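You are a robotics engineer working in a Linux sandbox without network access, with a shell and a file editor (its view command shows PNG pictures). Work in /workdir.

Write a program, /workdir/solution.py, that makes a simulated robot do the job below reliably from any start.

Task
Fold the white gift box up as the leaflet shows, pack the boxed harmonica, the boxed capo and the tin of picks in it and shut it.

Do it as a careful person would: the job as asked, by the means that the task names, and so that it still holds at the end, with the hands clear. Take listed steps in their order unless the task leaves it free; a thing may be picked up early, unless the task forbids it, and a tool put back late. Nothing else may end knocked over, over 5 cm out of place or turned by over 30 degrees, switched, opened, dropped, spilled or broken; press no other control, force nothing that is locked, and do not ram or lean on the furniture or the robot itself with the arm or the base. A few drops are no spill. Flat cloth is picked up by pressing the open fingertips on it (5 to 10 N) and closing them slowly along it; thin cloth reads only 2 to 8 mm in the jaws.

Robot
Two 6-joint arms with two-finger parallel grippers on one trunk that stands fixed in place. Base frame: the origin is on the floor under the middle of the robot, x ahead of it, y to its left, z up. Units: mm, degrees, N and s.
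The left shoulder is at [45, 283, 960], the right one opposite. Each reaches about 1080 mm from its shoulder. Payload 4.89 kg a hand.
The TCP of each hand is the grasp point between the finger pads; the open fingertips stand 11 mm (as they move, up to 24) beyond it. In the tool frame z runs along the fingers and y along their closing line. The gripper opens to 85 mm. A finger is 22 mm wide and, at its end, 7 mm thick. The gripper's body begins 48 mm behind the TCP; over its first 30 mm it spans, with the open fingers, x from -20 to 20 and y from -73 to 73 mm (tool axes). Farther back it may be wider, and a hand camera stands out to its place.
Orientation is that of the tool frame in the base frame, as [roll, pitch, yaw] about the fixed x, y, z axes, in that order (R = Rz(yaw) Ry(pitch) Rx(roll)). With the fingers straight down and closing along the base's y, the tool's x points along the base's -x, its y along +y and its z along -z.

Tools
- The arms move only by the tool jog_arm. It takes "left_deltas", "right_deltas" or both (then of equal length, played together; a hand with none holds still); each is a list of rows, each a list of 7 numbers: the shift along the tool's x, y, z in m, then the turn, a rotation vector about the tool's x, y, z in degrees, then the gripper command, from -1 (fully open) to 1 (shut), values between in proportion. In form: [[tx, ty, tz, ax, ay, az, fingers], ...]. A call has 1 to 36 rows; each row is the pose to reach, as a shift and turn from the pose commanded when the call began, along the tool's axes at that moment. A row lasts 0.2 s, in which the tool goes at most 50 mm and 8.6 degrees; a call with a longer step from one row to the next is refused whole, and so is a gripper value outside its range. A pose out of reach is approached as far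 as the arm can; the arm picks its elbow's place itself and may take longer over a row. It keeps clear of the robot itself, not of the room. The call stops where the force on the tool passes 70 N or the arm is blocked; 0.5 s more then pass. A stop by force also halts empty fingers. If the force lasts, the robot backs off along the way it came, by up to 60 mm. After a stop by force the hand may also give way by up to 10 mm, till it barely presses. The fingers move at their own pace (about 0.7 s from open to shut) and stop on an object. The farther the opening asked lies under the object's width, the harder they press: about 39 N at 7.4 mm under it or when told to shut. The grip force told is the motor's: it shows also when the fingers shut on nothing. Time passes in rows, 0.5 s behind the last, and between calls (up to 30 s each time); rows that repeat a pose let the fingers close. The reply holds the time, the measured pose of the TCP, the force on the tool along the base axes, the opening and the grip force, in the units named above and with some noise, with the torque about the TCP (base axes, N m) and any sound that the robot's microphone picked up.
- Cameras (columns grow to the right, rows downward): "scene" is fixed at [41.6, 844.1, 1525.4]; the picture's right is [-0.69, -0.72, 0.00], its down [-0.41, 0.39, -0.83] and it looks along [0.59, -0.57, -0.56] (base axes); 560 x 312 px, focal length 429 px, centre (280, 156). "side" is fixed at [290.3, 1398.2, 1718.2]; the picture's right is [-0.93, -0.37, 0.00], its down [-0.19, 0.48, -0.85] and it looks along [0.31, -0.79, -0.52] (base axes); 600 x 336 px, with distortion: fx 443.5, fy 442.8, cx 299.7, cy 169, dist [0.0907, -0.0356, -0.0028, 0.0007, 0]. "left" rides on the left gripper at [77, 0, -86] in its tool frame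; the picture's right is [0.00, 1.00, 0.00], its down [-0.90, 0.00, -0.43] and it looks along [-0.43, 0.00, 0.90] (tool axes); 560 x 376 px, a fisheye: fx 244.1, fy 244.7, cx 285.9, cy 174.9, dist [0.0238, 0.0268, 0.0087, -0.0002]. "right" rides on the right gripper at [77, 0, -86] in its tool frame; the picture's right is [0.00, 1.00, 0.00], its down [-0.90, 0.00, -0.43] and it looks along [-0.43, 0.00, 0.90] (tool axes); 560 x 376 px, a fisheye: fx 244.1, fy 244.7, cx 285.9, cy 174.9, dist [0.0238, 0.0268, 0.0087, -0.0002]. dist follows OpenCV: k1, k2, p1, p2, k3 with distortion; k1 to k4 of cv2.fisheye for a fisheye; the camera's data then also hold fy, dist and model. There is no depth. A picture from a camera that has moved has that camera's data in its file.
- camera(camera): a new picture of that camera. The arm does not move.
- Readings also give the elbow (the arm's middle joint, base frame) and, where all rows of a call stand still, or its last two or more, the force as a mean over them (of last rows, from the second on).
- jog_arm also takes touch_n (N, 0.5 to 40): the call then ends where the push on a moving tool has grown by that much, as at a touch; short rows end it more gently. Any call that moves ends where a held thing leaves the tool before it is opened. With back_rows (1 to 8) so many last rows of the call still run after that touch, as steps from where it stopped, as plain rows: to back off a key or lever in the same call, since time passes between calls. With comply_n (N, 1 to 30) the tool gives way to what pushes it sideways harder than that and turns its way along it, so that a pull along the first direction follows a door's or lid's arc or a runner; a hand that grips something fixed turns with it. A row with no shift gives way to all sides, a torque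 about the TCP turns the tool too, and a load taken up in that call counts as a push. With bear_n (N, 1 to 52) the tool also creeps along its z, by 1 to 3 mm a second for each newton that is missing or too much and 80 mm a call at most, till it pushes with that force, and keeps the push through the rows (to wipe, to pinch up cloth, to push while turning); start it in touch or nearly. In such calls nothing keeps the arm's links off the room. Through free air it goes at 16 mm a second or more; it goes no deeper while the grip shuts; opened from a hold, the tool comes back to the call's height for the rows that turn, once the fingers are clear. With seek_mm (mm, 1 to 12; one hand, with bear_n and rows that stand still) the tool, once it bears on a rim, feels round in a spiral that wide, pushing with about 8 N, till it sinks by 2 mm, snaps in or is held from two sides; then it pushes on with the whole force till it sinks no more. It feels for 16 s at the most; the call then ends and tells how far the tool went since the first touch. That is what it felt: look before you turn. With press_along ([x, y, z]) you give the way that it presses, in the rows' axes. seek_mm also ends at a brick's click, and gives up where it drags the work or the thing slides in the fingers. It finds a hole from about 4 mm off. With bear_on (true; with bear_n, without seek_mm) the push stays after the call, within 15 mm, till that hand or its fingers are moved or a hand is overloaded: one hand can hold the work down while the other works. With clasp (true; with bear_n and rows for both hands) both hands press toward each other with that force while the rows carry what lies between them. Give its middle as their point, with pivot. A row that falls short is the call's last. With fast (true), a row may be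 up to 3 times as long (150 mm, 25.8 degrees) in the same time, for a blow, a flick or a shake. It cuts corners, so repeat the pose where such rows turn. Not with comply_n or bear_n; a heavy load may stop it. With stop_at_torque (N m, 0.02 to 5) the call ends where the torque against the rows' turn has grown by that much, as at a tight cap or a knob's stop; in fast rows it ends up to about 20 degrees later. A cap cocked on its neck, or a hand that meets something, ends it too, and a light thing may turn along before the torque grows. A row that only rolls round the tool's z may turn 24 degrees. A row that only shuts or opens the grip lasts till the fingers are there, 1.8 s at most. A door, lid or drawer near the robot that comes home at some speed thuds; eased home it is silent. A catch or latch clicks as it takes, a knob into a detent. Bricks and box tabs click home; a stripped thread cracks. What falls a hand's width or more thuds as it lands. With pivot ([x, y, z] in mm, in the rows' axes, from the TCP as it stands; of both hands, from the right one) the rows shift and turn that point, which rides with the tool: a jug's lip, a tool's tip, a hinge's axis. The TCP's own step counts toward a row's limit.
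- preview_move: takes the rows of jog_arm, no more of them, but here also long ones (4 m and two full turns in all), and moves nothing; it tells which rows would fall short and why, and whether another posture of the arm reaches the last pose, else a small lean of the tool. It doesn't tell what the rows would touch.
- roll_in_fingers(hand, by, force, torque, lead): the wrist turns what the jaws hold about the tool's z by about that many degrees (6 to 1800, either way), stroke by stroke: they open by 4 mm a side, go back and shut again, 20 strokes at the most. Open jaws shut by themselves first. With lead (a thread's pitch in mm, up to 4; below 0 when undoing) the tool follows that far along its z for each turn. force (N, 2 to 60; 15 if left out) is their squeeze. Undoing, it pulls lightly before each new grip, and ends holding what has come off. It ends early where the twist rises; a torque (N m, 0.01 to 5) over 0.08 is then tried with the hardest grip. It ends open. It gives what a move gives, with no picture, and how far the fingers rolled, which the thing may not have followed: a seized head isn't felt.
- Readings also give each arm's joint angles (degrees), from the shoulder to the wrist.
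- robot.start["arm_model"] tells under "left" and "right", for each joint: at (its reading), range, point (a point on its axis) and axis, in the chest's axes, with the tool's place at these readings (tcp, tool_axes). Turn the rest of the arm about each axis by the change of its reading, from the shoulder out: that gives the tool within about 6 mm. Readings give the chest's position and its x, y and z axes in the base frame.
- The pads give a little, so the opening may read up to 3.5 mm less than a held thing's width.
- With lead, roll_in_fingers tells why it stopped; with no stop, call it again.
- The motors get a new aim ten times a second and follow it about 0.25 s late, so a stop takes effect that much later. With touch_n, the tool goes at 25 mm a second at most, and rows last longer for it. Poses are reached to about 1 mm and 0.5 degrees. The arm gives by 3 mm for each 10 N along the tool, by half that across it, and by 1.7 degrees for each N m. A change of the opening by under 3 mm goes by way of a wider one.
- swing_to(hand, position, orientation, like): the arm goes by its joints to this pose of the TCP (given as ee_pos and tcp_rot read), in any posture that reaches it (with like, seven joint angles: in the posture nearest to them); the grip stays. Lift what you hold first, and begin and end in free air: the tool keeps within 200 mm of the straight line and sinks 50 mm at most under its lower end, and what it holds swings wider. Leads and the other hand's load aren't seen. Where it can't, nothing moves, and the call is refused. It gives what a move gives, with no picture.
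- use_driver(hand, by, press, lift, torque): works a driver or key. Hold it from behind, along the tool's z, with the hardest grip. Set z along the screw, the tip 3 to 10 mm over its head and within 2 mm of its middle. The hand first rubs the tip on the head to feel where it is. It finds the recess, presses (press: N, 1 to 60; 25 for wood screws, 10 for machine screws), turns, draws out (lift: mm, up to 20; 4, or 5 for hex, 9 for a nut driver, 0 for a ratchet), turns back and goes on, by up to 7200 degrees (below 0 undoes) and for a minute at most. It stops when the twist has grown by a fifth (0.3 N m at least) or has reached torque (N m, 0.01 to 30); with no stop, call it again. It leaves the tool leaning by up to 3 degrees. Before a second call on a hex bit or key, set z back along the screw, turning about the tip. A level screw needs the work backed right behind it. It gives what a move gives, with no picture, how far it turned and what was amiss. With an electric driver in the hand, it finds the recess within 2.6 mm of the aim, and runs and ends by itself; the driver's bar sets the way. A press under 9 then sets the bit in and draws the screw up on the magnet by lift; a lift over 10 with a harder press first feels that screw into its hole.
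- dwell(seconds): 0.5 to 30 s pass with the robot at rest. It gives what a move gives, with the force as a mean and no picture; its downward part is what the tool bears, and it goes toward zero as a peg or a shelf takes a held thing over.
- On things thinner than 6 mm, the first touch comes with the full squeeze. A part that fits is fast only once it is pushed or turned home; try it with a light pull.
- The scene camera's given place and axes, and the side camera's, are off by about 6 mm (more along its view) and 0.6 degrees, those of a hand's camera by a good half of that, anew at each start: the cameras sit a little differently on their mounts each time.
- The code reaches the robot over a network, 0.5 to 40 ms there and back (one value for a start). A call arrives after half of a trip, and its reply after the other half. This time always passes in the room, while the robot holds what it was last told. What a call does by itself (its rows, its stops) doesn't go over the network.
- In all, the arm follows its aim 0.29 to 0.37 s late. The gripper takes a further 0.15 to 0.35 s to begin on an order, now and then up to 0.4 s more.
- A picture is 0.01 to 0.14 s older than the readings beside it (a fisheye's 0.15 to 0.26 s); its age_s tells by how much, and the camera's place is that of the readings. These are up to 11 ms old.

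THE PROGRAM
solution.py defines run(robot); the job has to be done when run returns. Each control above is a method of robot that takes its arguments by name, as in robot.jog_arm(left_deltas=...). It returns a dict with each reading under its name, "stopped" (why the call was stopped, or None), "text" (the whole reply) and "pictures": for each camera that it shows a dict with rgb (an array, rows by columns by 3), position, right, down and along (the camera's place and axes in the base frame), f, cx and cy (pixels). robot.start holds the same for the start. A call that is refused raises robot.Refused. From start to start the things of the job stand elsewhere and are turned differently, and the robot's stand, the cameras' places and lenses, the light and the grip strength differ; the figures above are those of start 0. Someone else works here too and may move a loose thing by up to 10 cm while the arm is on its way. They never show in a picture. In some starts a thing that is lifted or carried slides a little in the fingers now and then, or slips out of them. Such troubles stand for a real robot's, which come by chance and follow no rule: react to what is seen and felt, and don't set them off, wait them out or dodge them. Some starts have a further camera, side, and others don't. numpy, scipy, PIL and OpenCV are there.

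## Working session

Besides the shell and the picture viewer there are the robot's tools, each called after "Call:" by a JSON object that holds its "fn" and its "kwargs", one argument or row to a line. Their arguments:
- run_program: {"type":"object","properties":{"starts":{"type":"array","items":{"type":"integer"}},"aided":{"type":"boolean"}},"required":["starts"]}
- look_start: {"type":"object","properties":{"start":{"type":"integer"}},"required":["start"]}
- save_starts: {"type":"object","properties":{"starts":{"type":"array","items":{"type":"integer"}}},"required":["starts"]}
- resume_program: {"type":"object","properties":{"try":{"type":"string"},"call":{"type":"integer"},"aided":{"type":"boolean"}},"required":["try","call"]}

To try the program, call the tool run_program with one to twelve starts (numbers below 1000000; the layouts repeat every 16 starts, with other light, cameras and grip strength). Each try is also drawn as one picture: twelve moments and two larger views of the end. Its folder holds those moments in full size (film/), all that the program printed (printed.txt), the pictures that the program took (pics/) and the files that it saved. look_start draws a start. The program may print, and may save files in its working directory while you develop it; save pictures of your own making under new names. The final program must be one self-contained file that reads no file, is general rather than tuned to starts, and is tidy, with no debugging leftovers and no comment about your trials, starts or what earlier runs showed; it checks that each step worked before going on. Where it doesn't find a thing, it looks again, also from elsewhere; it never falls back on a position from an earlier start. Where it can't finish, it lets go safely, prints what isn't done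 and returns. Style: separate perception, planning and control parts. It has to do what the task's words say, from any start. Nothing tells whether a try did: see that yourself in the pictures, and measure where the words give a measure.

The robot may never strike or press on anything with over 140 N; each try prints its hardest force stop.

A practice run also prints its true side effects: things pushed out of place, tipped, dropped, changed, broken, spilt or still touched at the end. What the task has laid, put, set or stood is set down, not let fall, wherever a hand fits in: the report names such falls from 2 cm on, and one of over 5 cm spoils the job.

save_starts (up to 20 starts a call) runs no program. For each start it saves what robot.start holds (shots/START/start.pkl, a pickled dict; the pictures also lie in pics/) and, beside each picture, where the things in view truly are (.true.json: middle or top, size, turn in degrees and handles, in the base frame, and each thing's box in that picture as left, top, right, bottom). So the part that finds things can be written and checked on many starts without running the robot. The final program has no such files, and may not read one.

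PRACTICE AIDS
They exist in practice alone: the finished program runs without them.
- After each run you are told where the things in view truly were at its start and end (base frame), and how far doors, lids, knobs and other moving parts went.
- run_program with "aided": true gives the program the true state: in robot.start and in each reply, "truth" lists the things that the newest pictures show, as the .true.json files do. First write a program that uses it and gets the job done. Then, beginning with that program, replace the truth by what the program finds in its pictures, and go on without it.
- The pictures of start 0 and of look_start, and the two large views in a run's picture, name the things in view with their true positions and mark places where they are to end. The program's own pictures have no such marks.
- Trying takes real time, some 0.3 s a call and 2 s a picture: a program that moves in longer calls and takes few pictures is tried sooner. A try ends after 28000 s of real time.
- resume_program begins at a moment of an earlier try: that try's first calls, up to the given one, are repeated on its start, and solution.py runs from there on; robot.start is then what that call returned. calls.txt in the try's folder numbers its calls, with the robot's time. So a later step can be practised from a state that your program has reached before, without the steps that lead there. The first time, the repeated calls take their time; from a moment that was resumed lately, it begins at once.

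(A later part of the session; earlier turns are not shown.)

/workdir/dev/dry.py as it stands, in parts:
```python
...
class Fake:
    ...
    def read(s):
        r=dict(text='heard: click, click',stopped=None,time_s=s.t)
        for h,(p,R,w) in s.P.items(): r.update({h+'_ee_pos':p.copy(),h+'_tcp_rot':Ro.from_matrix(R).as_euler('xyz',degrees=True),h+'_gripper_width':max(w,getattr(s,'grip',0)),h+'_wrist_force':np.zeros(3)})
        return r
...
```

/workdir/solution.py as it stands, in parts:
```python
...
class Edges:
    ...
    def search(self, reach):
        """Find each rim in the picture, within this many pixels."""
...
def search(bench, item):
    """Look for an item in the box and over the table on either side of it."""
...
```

View /workdir/runs/054_start27/film.png

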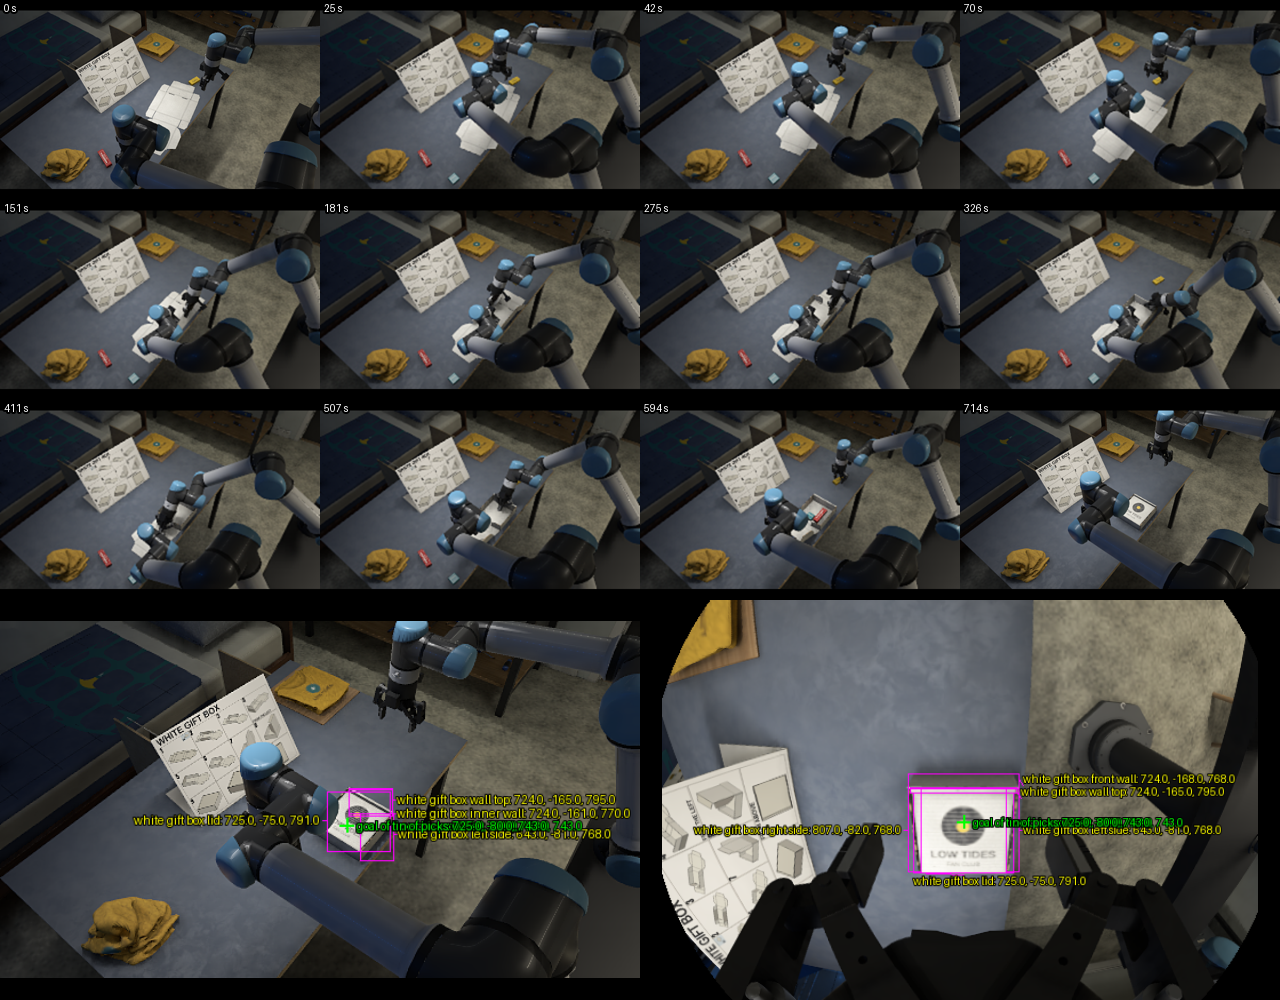

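```bash
cd /workdir && ls dev dev/parts && cat dev/b && wc -l dev/parts/*
```

```text
dev:
b
cam.py
dry.py
e1.py
kin.py
l
lib0.py
lib0_shut.py
m.py
mk
mm.py
mock.py
old
p
parts
s1_sides.py
s2_ears.py
s3_roll.py
sol.py
sum.py
tail.py
tfit.py
titem.py
ttuck.py
x1.py

dev/parts:
00_head.py
10_shapes.py
20_seeing.py
25_eyes.py
30_planning.py
40_hands.py
45_bench.py
50_setting.py
55_folding.py
60_packing.py
70_shutting.py
#!/usr/bin/env python3
# b [to] | b final | b RUNDIR[,RUNDIR] from to
import sys,glob,pickle,base64,zlib,os
a=sys.argv[1:]; src=''.join(open(f).read() for f in sorted(glob.glob('/workdir/dev/parts/*.py')))
if a!=['final']:
    state,fr,to='',0,int(a[-1]) if a else 99
    if len(a)==3:
        frs=list(map(int,a[1].split(','))); fr=frs[0]; sts=[]
        for d in sorted(sum((glob.glob('/workdir/runs/'+x+('' if '_' in x else '*')) for x in a[0].split(',')),[])):
            for k in frs:
              if os.path.exists(f'{d}/state{k}.pkl'): sts.append(pickle.load(open(f'{d}/state{k}.pkl','rb'))); sts[-1][1]['step']=k; print('resume',d,'step',k,'call',sts[-1][0])
        state=base64.b64encode(zlib.compress(pickle.dumps(sts))).decode()
    src+=f'\n_FROM,_TO,_STATE={fr},{to},{state!r}\n'+open('/workdir/dev/tail.py').read()
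    if os.environ.get('X'): src+='\n'+open('/workdir/dev/'+os.environ['X']).read()
open('/workdir/solution.py','w').write(src); compile(src,'solution.py','exec')
   83 dev/parts/00_head.py
  122 dev/parts/10_shapes.py
  424 dev/parts/20_seeing.py
   17 dev/parts/25_eyes.py
  229 dev/parts/30_planning.py
  109 dev/parts/40_hands.py
  103 dev/parts/45_bench.py
  118 dev/parts/50_setting.py
  248 dev/parts/55_folding.py
  151 dev/parts/60_packing.py
  108 dev/parts/70_shutting.py
 1712 total
```

```bash
cd /workdir && dev/b final && (python3 -m pyflakes solution.py || true) && cat dev/parts/00_head.py dev/parts/55_folding.py
```

```text
"""Fold the gift box as its leaflet shows, pack the harmonica, capo and tin, and shut it.

The file has five parts: the shapes of the things, perception, planning, control and the job.
Units are mm, degrees, N and s. The box frame has its origin on the table under the middle of
the box's floor, y toward the lid and z up.
"""
import re
from dataclasses import dataclass, field
from itertools import product

import cv2
import numpy as np
from scipy.ndimage import gaussian_filter1d
from scipy.optimize import least_squares
from scipy.spatial.transform import Rotation

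HANDS = ("left", "right")
SIDE_OF = {"left": 1, "right": -1}
X, Y, UP = np.eye(3)
DOWN = np.diag([-1.0, 1.0, -1.0])  # fingers straight down, closing along y


class Unfinished(Exception):
    """A step of the job could not be done."""


def vec(*values):
    return np.array(values, float)


def unit(vectors):
    return vectors / (np.linalg.norm(vectors, axis=-1, keepdims=True) + 1e-12)


def cos(degrees):
    return np.cos(np.radians(degrees))


def sin(degrees):
    return np.sin(np.radians(degrees))


def turn(rotation_vector):
    return Rotation.from_rotvec(rotation_vector, degrees=True).as_matrix()


def turn_between(start, end):
    """The rotation vector, in the axes of start, that leads to end."""
    return Rotation.from_matrix(start.T @ end).as_rotvec(degrees=True)


def wrap(angle, period=360):
    return (angle + period / 2) % period - period / 2


@dataclass(frozen=True)
class Frame:
    """A place and heading on the table."""

    x: float = 0.0
    y: float = 0.0
    z: float = 0.0
    yaw: float = 0.0

    @property
    def origin(self):
        return vec(self.x, self.y, self.z)

    @property
    def axes(self):
        c, s = cos(self.yaw), sin(self.yaw)
        return np.array([[c, -s, 0], [s, c, 0], [0, 0, 1]])

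    def to_base(self, points):
        return np.asarray(points) @ self.axes.T + self.origin

    def from_base(self, points):
        return (np.asarray(points) - self.origin) @ self.axes

    def moved(self, x=0.0, y=0.0, yaw=0.0, z=0.0):
        return Frame(self.x + x, self.y + y, self.z + z, self.yaw + yaw)


# ---------------------------------------------------------------------------- the job: folding

VIEWPOINT = {"near side": -60, "far side": -60, "near wing": 290, "far wing": 290, "flap": 230}
SPLAY = -17  # the ears bend outward when their side is folded right over
LID_RAISED = {"back wall": (0, 50)}


def lift_edge(bench, hand, name, length, axes, push):
    """Catch a flat panel's cut edge with a fingertip and raise it, pushing toward its crease all the way."""
    crease, out, _ = Box(Frame()).spot(name, 0)
    start = (crease + (length + FINGER + 5) * out) * (1, 1, 0)
    bench.travel(hand, start + 12 * UP, axes, 0)
    if bench.touch_down(hand, start, axes) > 1.5:
        return False

    def felt_at(tip, angle):
        bench.go(hand, [(tip, axes)], rest=3)
        return bench.force(hand) @ radial(angle)

    def radial(angle):
        return out * cos(angle) + UP * sin(angle)

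    tip = first = start + bench.tip(hand)[2] * UP - (5 + 0.3 * push) * out
    felt = felt_at(tip, 0)
    for step in range(4):
        if felt > push - 1.5 or (step == 2 and felt < 2):
            break
        tip = first = tip - 0.4 * (push - felt) * out
        felt = felt_at(tip, 0)
    angles = (0, 3, 7, 12, 18, 24, 30, 37, 44)
    for before, angle in zip(angles, angles[1:]):
        if felt < 2:
            break
        tip = tip + length * (radial(angle) - radial(before)) - np.clip(0.3 * (push - felt), -1, 2) * radial(angle)
        felt = felt_at(tip, angle)
    clear = (0.45 * push + 7) * out
    bench.go(hand, [(tip + clear, axes), (first + clear + 10 * UP, axes)] if felt >= 2 else [(tip + clear + 20 * UP, axes)])
    return felt >= 2


def fold_panel(bench, hand, name, top, seconds, enough, push):
    """Fold a panel of the flat blank over to top and keep it there, so that it springs back to stand."""
    crease, out, _ = Box(Frame()).spot(name, 0)
    side, sideways = out[0], -20 * SIDE_OF[hand]
    far_lean = max(5, lean_to_reach(hand, bench.box.frame, bending_tip(name, 0, 0) + 15 * out, attitude(x=sideways)))

    def pose(angle):
        if not side:
            return bending_tip(name, angle, 0), lengthwise(hand)
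        lean = np.interp(angle, (40, 90), (35, 0)) if side == NEAR else np.interp(angle, (60, 120), (far_lean, 5))
        return bending_tip(name, angle, -side * lean), attitude(x=sideways, y=-lean)

    for _ in range(TRIES + 1):
        can_get_under = side == NEAR or bench.angle(name) > 25
        if can_get_under or lift_edge(bench, hand, name, length_of(name), pose(0)[1], push) or bench.angle(name) > 12:
            angles = np.append(np.arange(max(bench.angle(name) - 35, 0), top, 10), top)
            tip, axes = pose(angles[0])
            if np.linalg.norm(bench.tip(hand) - tip) > 40:
                bench.travel(hand, tip + 14 * out, axes, 0)
            if bench.go(hand, [(tip + 5 * out, axes), *map(pose, angles)], rest=4):
                bench.hands.wait(seconds)
            bench.go(hand, [pose(angle) for angle in range(top - 10, 59, -10)])
        bench.box = bench.box.with_angles({ear: SPLAY for ear, panel in PANELS.items() if panel.parent == name})
        bench.look(hand, VIEWPOINT[name], {name: (0, 110)})
        if bench.angle(name) >= enough:
            return
    raise Unfinished(f"the {name} does not stay up")


def fold_sides(bench):
    for side in (NEAR, FAR):
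        fold_panel(bench, "right", paired("side", side), top=156, seconds=60, enough=86, push=16)


def fold_ear(bench, hand, side, end):
    """Sweep the ear of a standing side far into the box, so that it springs back to square."""
    name, upright = ear_of(side, end), attitude(x=-24 * end, y=-4 * side)

    def pose(angle):
        axes = within_reach(hand, bench.box.frame, ear_tip(side, end, angle, upright), upright)
        return ear_tip(side, end, angle, axes), axes

    for attempt in range(TRIES):
        beside = bench.reachable(hand, vec(132 * side, 108 * end, 10), upright)
        bench.travel(hand, beside[0] + 50 * UP, beside[1], 0)
        bench.go(hand, [beside], touch_n=8)
        if bench.tip(hand)[2] < 14:
            bench.go(hand, [pose(angle) for angle in np.linspace(-20, 160, 12)], rest=4 + 10 * attempt)
            bench.go(hand, [pose(angle) for angle in np.linspace(160, 62, 6)])
        bench.look(hand, 80 * end, {name: (-30, 110)})
        if bench.angle(name) >= 75:
            return
    raise Unfinished(f"the {name} does not stay in")


def fold_front_ears(bench):
    for side in (FAR, NEAR):
        fold_ear(bench, "right", side, FRONT)


def roll_over(bench, hand, opening):
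    """Bring the flat front wall up and the inner wall over the ears, with a finger on either side."""
    def pad(wall, roll, opening):
        return pad_at(BACK, rolling_pad(bench.box, wall, roll), opening)

    if not lift_edge(bench, hand, "wall top", 55.5, lengthwise(hand), 13):
        return False
    bench.go(hand, [pad_at(BACK, vec(0, y, z), 0) for y, z in ((-216, 30), (-216, 12), (-212, 1.5))])
    bench.go(hand, [pad(*front, 0) for front in ((3, 18), (8, 28), (12, 40), (15, 50), (18, 60), (22, 68), (30, 72), (40, 75))])
    bench.go(hand, [pad(40, 75, opening)], rest=3)
    return bench.go(hand, [pad(*front, opening) for front in ((50, 78), (60, 81), (70, 84), (78, 87), (85, 90))], rest=3)


def push_upright(bench, hand, opening):
    """Stand a front wall that has sprung back up again; the leaning hand keeps one finger over the inner wall."""
    top = bench.box.spot("wall top", 0)[0][1]

    def pad(y, z, lean):
        return pad_at(FRONT, vec(0, y, z), opening, attitude(x=lean))

    bench.travel(hand, *pad(top - 22, 55, 35))
    return bench.go(hand, [pad(top - 14, 33, 35), pad(-105, 36, 35), pad(-89, 42, 25), pad(-89, 46, 10)], speed=60, rest=3)


def fold_inner_wall(bench, hand, opening):
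    """Close the fingers bit by bit: the outer one backs the front wall, the inner one's end bends the inner wall down."""
    bench.go(hand, [pad_at(BACK, vec(0, -45, z), opening) for z in (52, 44, 36)], rest=3)
    wide = np.inf
    for _ in range(5 * TRIES):
        before, wide = wide, bench.hands.width(hand)
        if wide < 14 or bench.force(hand)[2] > 25:
            return wide < 14
        z = 57 - np.sqrt(max(43 ** 2 - (wide - 9.5) ** 2, 0)) - TIP + finger_length(wide)
        if wide < 24 and before - wide < 2.5:  # the tabs rub on the floor
            z = min(bench.tip(hand)[2] + 3, 26)
        tip = vec(0, -88.3 + (wide - 3.5) / 2, z)
        bench.go(hand, [(tip, DOWN), (tip, DOWN, max(min(wide - 7, bench.hands.opening[hand]), 3))], rest=1)
    return False


def press_tabs_home(bench, hand):
    """Lean the hand so that its palm bears on the wall's top, while its pinch brings the tabs over their slots."""
    leaning = attitude(y=-45)

    def at(z, *opening, rest=3):
        bench.go(hand, [(vec(0, -83, z), leaning, *opening)], rest=rest)

    for opening in (3, 14):
        bench.go(hand, [(vec(0, -83, 12), DOWN), (vec(0, -83, 12), DOWN, opening)], rest=2)
    bench.go(hand, [(vec(0, -83, 24), attitude(y=-10)), (vec(0, -83, 26), leaning)], rest=1)
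    for loose, tight in ((8.5, 3), (6, 1), (10, 5)):
        at(17, rest=1)
        at(17, loose, rest=1)
        for z in range(13, -16, -4):
            at(z)
            if bench.hands.clicks < 2 and bench.force(hand)[2] > 29 and bench.hands.opening[hand] == loose:
                at(z, tight)
            if bench.hands.clicks >= 2 or bench.force(hand)[2] > 50:
                break
        at(14, rest=0)
        if bench.hands.clicks:
            return
        at(14, 14, rest=1)


def lock_front(bench):
    """Stand the front wall up and roll the inner wall over the ears until its tabs click into the floor."""
    for attempt in range(TRIES + 1):
        bench.hands.clicks = 0
        if attempt:
            bench.hold("left", vec(0, 30, CARD), 45, lean=35)
        if (push_upright if bench.angle("front wall") > 25 else roll_over)(bench, "right", 44):
            if fold_inner_wall(bench, "right", 44):
                press_tabs_home(bench, "right")
            tip, axes = bench.hands.pose("right", bench.box.frame)
            bench.hands.stay("right", 2, opening=max(bench.hands.width("right") + 4, 30))
            bench.go("right", [(vec(*tip[:2], 90), axes)])
            bench.box = bench.box.with_angles(LATCHED if bench.hands.clicks else front_angles(52, 108))
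        bench.look("right", -80, {"front wall": (0, 96)})
        if bench.hands.clicks and bench.angle("front wall") > 70:
            bench.box = bench.box.with_angles(LATCHED)
            return
    raise Unfinished("the tabs of the front wall do not catch")


def fold_back_ears(bench):
    bench.hold("right", vec(0, -25, CARD), 25)
    for side in (NEAR, FAR):
        fold_ear(bench, "left", side, BACK)


def fold_wings_and_flap(bench):
    """They only give to a fingertip while the lid lies on the table."""
    bench.hold("right", vec(0, 170, CARD), 45)
    for side in (NEAR, FAR):
        fold_panel(bench, "left", paired("wing", side), top=170, seconds=2, enough=87, push=14)
    fold_panel(bench, "left", "flap", top=140, seconds=0, enough=62, push=14)


def push_lid(bench, poses, seconds=0):
    """Push the lid from behind through these angles of back wall and lid, and ease it back."""
    axes = attitude(90, -45)
    path = [behind(bench.box.with_angles({"back wall": wall, "lid": lid}), "lid", 135 - lid / 3, axes) for wall, lid in poses]
    approach = [(path[0][0] + vec(0, y, z), axes) for y, z in ((80, 25), (50, 0))]
    bench.travel("left", *approach[0], 0)
    if bench.go("left", [*approach, *path], rest=3):
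        bench.hands.wait(seconds)
    bench.go("left", [*path[:0:-2], path[0], *approach[::-1]])


def lift_by_flap(bench):
    """Pinch the flap and swing the lid up, so that it stays high enough for a finger to get under it."""
    flap = bench.angle("flap")

    def grip(wall, reach=18):
        bent = flap - 0.45 * wall
        return bench.box.with_angles({"back wall": wall, "flap": bent}).spot("flap", reach)[0], attitude(x=wall + bent - 90)

    bench.travel("left", *grip(0, 80), 36)
    bench.go("left", [grip(0, 50), grip(0)], rest=1)
    bench.hands.stay("left", 3, opening=0)
    if bench.hands.width("left") > 1.2:
        bench.go("left", [grip(wall) for wall in range(5, 61, 5)], rest=3)
        bench.go("left", [grip(wall) for wall in range(50, 19, -10)], rest=3)
    is_held = bench.hands.width("left") > 1.2
    bench.hands.stay("left", 2, opening=36)
    bench.go("left", [grip(20, 70)])
    return is_held


def swing_lid_up(bench):
    """Lift the lid by its flap, then push it upright from behind, so that the back wall stays part way up."""
    for _ in range(TRIES):
        if bench.angle("back wall") >= 9 or lift_by_flap(bench):
            bench.box = bench.box.with_angles({"back wall": 17})
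            push_lid(bench, [(wall, 0) for wall in range(8, 93, 12)])
        bench.box = bench.box.with_angles({"back wall": 34})
        bench.look("left", 330, LID_RAISED)
        if bench.angle("back wall") >= 25:
            return
    raise Unfinished("the back wall does not come up")


def raise_back_wall(bench):
    bench.hold("right", vec(0, -25, CARD), 25)
    swing_lid_up(bench)
python3.13: No module named pyflakes
```

```bash
cd /workdir && cat dev/parts/60_packing.py dev/parts/70_shutting.py
```

```text
# ---------------------------------------------------------------------------- the job: packing


class NoGrip(Unfinished):
    """The fingers do not get hold of an item."""


def search(bench, item):
    """Look for an item in the box and over the table on either side of it."""
    middle = bench.box.frame
    spots = [(0, 420), (0, -420), (0, -20), (-70, 360), (-70, -360), (80, 330), (80, -330), (0, 520), (0, -520)]
    side = np.sign(bench.places[item].frame.y) if item in bench.places else 1
    for x, y in sorted(spots, key=lambda spot: side * spot[1] < -20):
        hand = "left" if y > 0 else "right"
        tip = vec(min(middle.x, 780) + x, y, middle.z + max(bench.clear_height("left"), 200))
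        bench.travel(hand, tip, DOWN, FULL_OPENING, frame=Frame())
        if sighting := find_item(bench.eyes.take(hand), item, middle.z):
            return sighting
    raise Unfinished(f"the {item.name} is not to be seen")


def room_around(bench, item):
    return bench.table.room_without([bench.places[item]], [place for other, place in bench.places.items() if other != item])


def close_in(bench, item):
    """Bring an open hand just over the item and see that it still lies there. Gives the hand and the grip."""
    for attempt in range(2 * TRIES):
        hand, room = hand_for(bench.places[item], bench.box), room_around(bench, item)
        grip = choose_grip(hand, bench.places[item], room)
        bench.travel(hand, vec(25 * (attempt % 2), -45 * SIDE_OF[hand], 110), lengthwise(hand), FULL_OPENING, frame=grip.frame)
        seen = find_item(bench.eyes.take(hand), item, bench.box.frame.z)
        if seen is None:
            bench.places[item] = search(bench, item)
            continue
        bench.places[item], grip = seen, choose_grip(hand, seen, room)
        if hand_for(seen, bench.box) != hand:
            continue
        above, slack = (70, 7) if is_in_box(seen, bench.box) else (grip.size[2] + 25, 18)
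        bench.travel(hand, above * UP, lengthwise(hand), min(grip.size[0] + slack, FULL_OPENING), 110, grip.frame)
        again = find_item(bench.eyes.take(hand), item, bench.box.frame.z)
        if again is None and attempt > 0 or again and np.linalg.norm(again.frame.origin - seen.frame.origin) < 5:
            return hand, grip
        bench.places[item] = again or seen
    raise NoGrip(f"the {item.name} cannot be made out from close by")


def pick_up(bench, item):
    """Gives the hand that has the item, the grip, and the hand's pose in the grip's frame."""
    for attempt in range(TRIES):
        hand, grip = close_in(bench, item)
        axes = within_reach(hand, grip.frame, 5 * UP, lengthwise(hand))
        lowest = abs(axes[2, 1]) * (grip.size[0] / 2 + 15) + abs(axes[2, 0]) * FINGER
        tip = vec(0, (0, 0, 0.35, -0.35)[attempt] * grip.size[1], 4 + lowest + CARD * is_in_box(grip, bench.box))
        bench.hands.move(hand, grip.frame, [(vec(*tip[:2], bench.hands.tip(hand, grip.frame)[2]), axes), (tip, axes)], touch_n=8)
        if bench.hands.tip(hand, grip.frame)[2] < tip[2] + 4:
            bench.hands.stay(hand, 2, opening=0)
            if -5 < bench.hands.width(hand) - grip.size[0] < 2:
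                bench.table.forget(bench.places[item])
                return hand, grip, (tip, axes)
            bench.hands.stay(hand, 2, opening=min(grip.size[0] + 24, FULL_OPENING))
    raise NoGrip(f"the {item.name} cannot be picked up")


def carry(bench, hand, grip, frame, path):
    """True if the item is still in the fingers at the end of the path."""
    path = [(tip, within_reach(hand, frame, tip, axes)) for tip, axes in path]
    return bench.hands.move(hand, frame, path, speed=150, rest=1, carrying=True) and bench.hands.width(hand) > grip.size[0] - 8


def set_down(bench, hand, grip, frame, tip, axes):
    """Lower the item till it touches and let go of it, unless it has landed on something."""
    axes = within_reach(hand, frame, tip, axes)
    for force in (4, 8, 12):
        bench.hands.move(hand, frame, [(tip - 3 * UP, axes)], touch_n=force)
        above = bench.hands.tip(hand, frame)[2] - tip[2]
        if above < 4:
            break
    if above < 14:
        bench.hands.stay(hand, 2, opening=min(grip.size[0] + 12, FULL_OPENING))
    return above < 14


def move_aside(bench, item, goal):
    """Move an item to a bare spot where neither the blank nor the fingers will meet it."""
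    for _ in range(TRIES):
        hand, grip, (tip, axes) = pick_up(bench, item)
        aside = choose_aside(hand, grip, room_around(bench, item), bench.box.frame, goal) or grip
        shift = grip.frame.from_base(aside.frame.origin)
        lift = 14 * UP if np.linalg.norm(shift) < 70 else 30 * UP
        if carry(bench, hand, grip, grip.frame, [(tip + lift, axes), (tip + lift + shift, axes)]):
            set_down(bench, hand, grip, aside.frame, tip, axes)
        bench.hands.stay(hand, 2, opening=min(grip.size[0] + 12, FULL_OPENING))
        bench.travel(hand, vec(0, -45 * SIDE_OF[hand], 110), lengthwise(hand), FULL_OPENING, frame=aside.frame)
        bench.places[item] = find_item(bench.eyes.take(hand), item, goal.z) or search(bench, item)
        if item not in items_in_the_way(bench.places, bench.box.frame, goal):
            return
    raise Unfinished(f"the {item.name} cannot be moved out of the way")


def bring_to_box(bench, item, look_again):
    """Pick an item up and set it down in its place in the box. False if it slipped out on the way."""
    bench.make_room(hand_for(bench.places[item], bench.box), 0)
    hand, grip, (tip, axes) = pick_up(bench, item)
    bench.make_room(hand, 0)
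    height = bench.clear_height(hand) if hand == "left" else 80
    is_held = carry(bench, hand, grip, grip.frame, [(vec(*tip[:2], height), axes)])
    if is_held:
        if look_again:  # an item that fell on the lid has tipped the box or bent the back wall down
            bench.glance(LID_RAISED)
        frame, level = bench.box.frame, lengthwise(hand) @ turn(-np.degrees(np.arcsin(axes[2, 0])) * Y)
        end = vec(*PACKED_AT[item], CARD + 4) + tip[1] * Y
        path = [bench.hands.pose(hand, frame), (vec(*end[:2], 75), level)]
        if hand == "left":
            path.insert(1, (vec(end[0], lid_summit(bench.box)[1] - 70, height), level))
        is_held = carry(bench, hand, grip, frame, path[1:])
        if is_held and not set_down(bench, hand, grip, frame, end, level):
            carry(bench, hand, grip, frame, path[::-1])
            set_down(bench, hand, grip, grip.frame, tip, axes)
    bench.hands.stay(hand, 2, opening=min(grip.size[0] + 12, FULL_OPENING))
    if hand == "left":
        bench.travel(hand, vec(0, 330, height), lengthwise(hand), FULL_OPENING)
    return is_held


def pack(bench, item):
    """Bring an item into the box and see that it lies there. One that has fallen in is set down anew if it can be."""
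    for attempt in range(TRIES):
        try:
            is_set_down = bring_to_box(bench, item, look_again=attempt > 0)
        except NoGrip:
            if lies_well(bench.places[item], bench.box):
                return
            raise
        if is_set_down:
            bench.look("right", -60)
            bench.places[item] = find_item(bench.eyes.take("right"), item, bench.box.frame.z + CARD) or search(bench, item)
            if lies_well(bench.places[item], bench.box):
                return
        else:
            bench.places[item] = search(bench, item)
    raise Unfinished(f"the {item.name} does not get into the box")


def pack_items(bench):
    bench.let_go()
    bench.look("right", -60)
    for item in ITEMS:
        pack(bench, item)


# ---------------------------------------------------------------------------- the job: shutting

SHUT = {"back wall": 89, "lid": 92, "flap": 88}


def tuck_flap(bench):
    """The left hand braces the back wall and lowers the lid while the right one leads the flap in."""
    tip, axes, opening = straddling(bench.box, 45)
    bench.travel("left", tip + vec(0, 170, 25), axes, opening)
    bench.go("left", [(tip + vec(0, y, z), axes) for y, z in ((150, 10), (110, 5), (60, 7), (30, 6), (10, 2), (0, 0))]
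             + [straddling(bench.box, lid) for lid in (50, 55)], rest=2)
    bench.let_go()
    tucking = lengthwise("left", -50)

    def on_flap(lid, flap):
        """The finger's upper corner keeps its place on the flap, so as not to drag the lid down."""
        point, _, inside = bench.box.with_angles({"back wall": 90, "lid": lid, "flap": flap}).spot("flap", 31)
        return point - CARD / 2 * inside - FINGER * vec(0, cos(50), sin(50)), tucking

    bench.go("right", [(vec(0, -135, 90), lengthwise("right", 35)), (vec(0, -135, 100), attitude(0, 45)), (vec(0, -135, 100), tucking)])
    bench.go("left", [straddling(bench.box, lid) for lid in (60, 65)], rest=2)
    bench.go("right", [on_flap(65, flap) for flap in (30, 45, 60, 75, 90, 105, 114)], rest=2)
    tip = on_flap(72, 114)[0]
    stages = ((69, on_flap(69, 114)[0]), (73, tip), (78, tip), (83, tip - 4 * Y), (84, tip + vec(0, -30, 3)), (89, tip + vec(0, -45, 25)))
    for lid, tip in stages:
        bench.hands.move_together(bench.box.frame, {"left": [straddling(bench.box, lid)], "right": [(tip, tucking)]}, rest=3)
        if is_blocked := bench.force("left")[2] > 14:
            break
    bench.go("right", [(vec(0, -115, tip[2]), tucking), (vec(0, -125, 110), tucking)], rest=1)
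    return not is_blocked


def press_lid(bench):
    """Press the lid home near its front; the touch is too light to crush a flap that sits on the wall."""
    pressing = lengthwise("left", -25)
    bench.go("right", [(vec(0, -60, 115), pressing), (vec(0, -60, 85), pressing)])
    bench.touch_down("right", vec(0, -60, 54), pressing)
    bench.go("right", [(vec(0, -60, 115), pressing), (vec(0, -140, 130), pressing)])


def stays_shut(bench):
    """Take the left hand off the lid and look at the box from both ends."""
    tip, axes = bench.hands.pose("left", bench.box.frame)
    bench.go("left", [(tip + vec(0, y, z), axes) for y, z in ((10, 12), (60, 45), (150, 70), (210, 130))])
    bench.box = bench.box.with_angles(SHUT)
    bench.travel("left", vec(0, 240, 200), lengthwise("left"), FULL_OPENING)
    bench.travel("right", vec(0, -90, 160), lengthwise("right"), FULL_OPENING)
    return bench.glance(share=0.52) and bench.angle("back wall") + bench.angle("lid") > 175


def shut(bench):
    """Crease the lid, lower it with the wings and the flap inside, and see that it stays down."""
    wall_top = vec(0, -84, 48)
    bench.look("left", 330, LID_RAISED)
    bench.hold("right", wall_top, 15, lean=35)
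    if bench.angle("back wall") < 24:
        swing_lid_up(bench)
    push_lid(bench, [(wall, 0) for wall in range(25, 91, 13)] + [(90, lid) for lid in range(8, 49, 8)], 30)
    bench.box = bench.box.with_angles({"back wall": 45, "lid": 23})
    for _ in range(TRIES):
        if tuck_flap(bench):
            press_lid(bench)
        if stays_shut(bench):
            return
        bench.box = bench.box.with_angles({"back wall": 47, "lid": 45, "flap": 65})
        bench.look("right", -90, {"lid": (20, 70)})
        bench.hold("right", wall_top, 15, lean=35)
    raise Unfinished("the lid does not stay shut")


def withdraw(bench):
    """Set down anything that is held and take the hands up and away from the box."""
    hands = bench.hands
    bench.let_go()
    for hand, side in SIDE_OF.items():
        tip, axes = hands.pose(hand)
        if hands.opening[hand] == 0 and hands.width(hand) > 15:
            hands.move(hand, Frame(), [(vec(*tip[:2], bench.box.frame.z), axes)], touch_n=6)
            hands.stay(hand, 2, opening=min(hands.width(hand) + 12, FULL_OPENING))
        clear = vec(min(tip[0], 720), side * max(side * tip[1], 260), max(tip[2], 1020))
        hands.move(hand, Frame(), [(vec(*tip[:2], max(tip[2], 950)), axes), (clear, axes)])


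STEPS = (
    ("finding the things", survey),
    ("placing the blank", position_blank),
    ("the sides", fold_sides),
    ("the front ears", fold_front_ears),
    ("the front wall", lock_front),
    ("the back ears", fold_back_ears),
    ("the wings and the flap", fold_wings_and_flap),
    ("the back wall", raise_back_wall),
    ("packing", pack_items),
    ("shutting the lid", shut),
)


def run(robot):
    bench = Bench(robot)
    for index, (_, step) in enumerate(STEPS):
        try:
            step(bench)
        except (Unfinished, robot.Refused) as trouble:
            print(f"Stopped: {trouble}. Not done: {', '.join(name for name, _ in STEPS[index:])}.")
            break
    else:
        print("The box is folded, packed and shut.")
    withdraw(bench)
```

```bash
cd /workdir && cat > dev/unused.py <<'EOF'
import ast,re,builtins
src=open('/workdir/solution.py').read(); t=ast.parse(src)
names=set()
for n in ast.walk(t):
    if isinstance(n,(ast.FunctionDef,ast.ClassDef)): names.add(n.name)
    if isinstance(n,ast.Name) and isinstance(n.ctx,ast.Store): names.add(n.id)
    if isinstance(n,ast.arg): names.add(n.arg)
    if isinstance(n,ast.alias): names.add((n.asname or n.name).split('.')[0])
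    if isinstance(n,ast.Attribute) and isinstance(n.ctx,ast.Store): names.add(n.attr)
loads=set()
for n in ast.walk(t):
    if isinstance(n,ast.Name) and isinstance(n.ctx,ast.Load): loads.add(n.id)
    if isinstance(n,ast.Attribute) and isinstance(n.ctx,ast.Load): loads.add(n.attr)
print('unused',sorted(x for x in names-loads if not x.startswith('_')))
print('undefined',sorted({n.id for n in ast.walk(t) if isinstance(n,ast.Name) and isinstance(n.ctx,ast.Load)}-names-set(dir(builtins))))
for f in ast.walk(t):
    if isinstance(f,ast.FunctionDef):
        st={n.id for n in ast.walk(f) if isinstance(n,ast.Name) and isinstance(n.ctx,ast.Store)}|{a.arg for a in ast.walk(f) if isinstance(a,ast.arg)}
        ld={n.id for n in ast.walk(f) if isinstance(n,ast.Name) and isinstance(n.ctx,ast.Load)}
        if u:=[x for x in st-ld if x not in('_','self')]: print(f.name,u)
print('longest',max(map(len,src.splitlines())),'lines',len(src.splitlines()))
print([l for l in src.splitlines() if re.search(r'truth|open\(|pickle|start \d|trial',l)])
EOF
python3 dev/unused.py; cp solution.py dev/final_v1.py
```

```text
unused ['run']
undefined ['trouble']
choose_grip ['height']
fold_panel ['crease']
longest 138 lines 1712
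['        def misses(trial):', '            box = model(trial[:-1])', '            return np.concatenate([rims.misses(box, BLOOM + trial[-1]) for rims in edges])', '        def cost(trial):', '            off = misses(trial) / (0.25 + reach / 8)', '            return np.concatenate([weights * np.sign(off) * np.sqrt(np.log1p(off ** 2)), trial / spread])']
```

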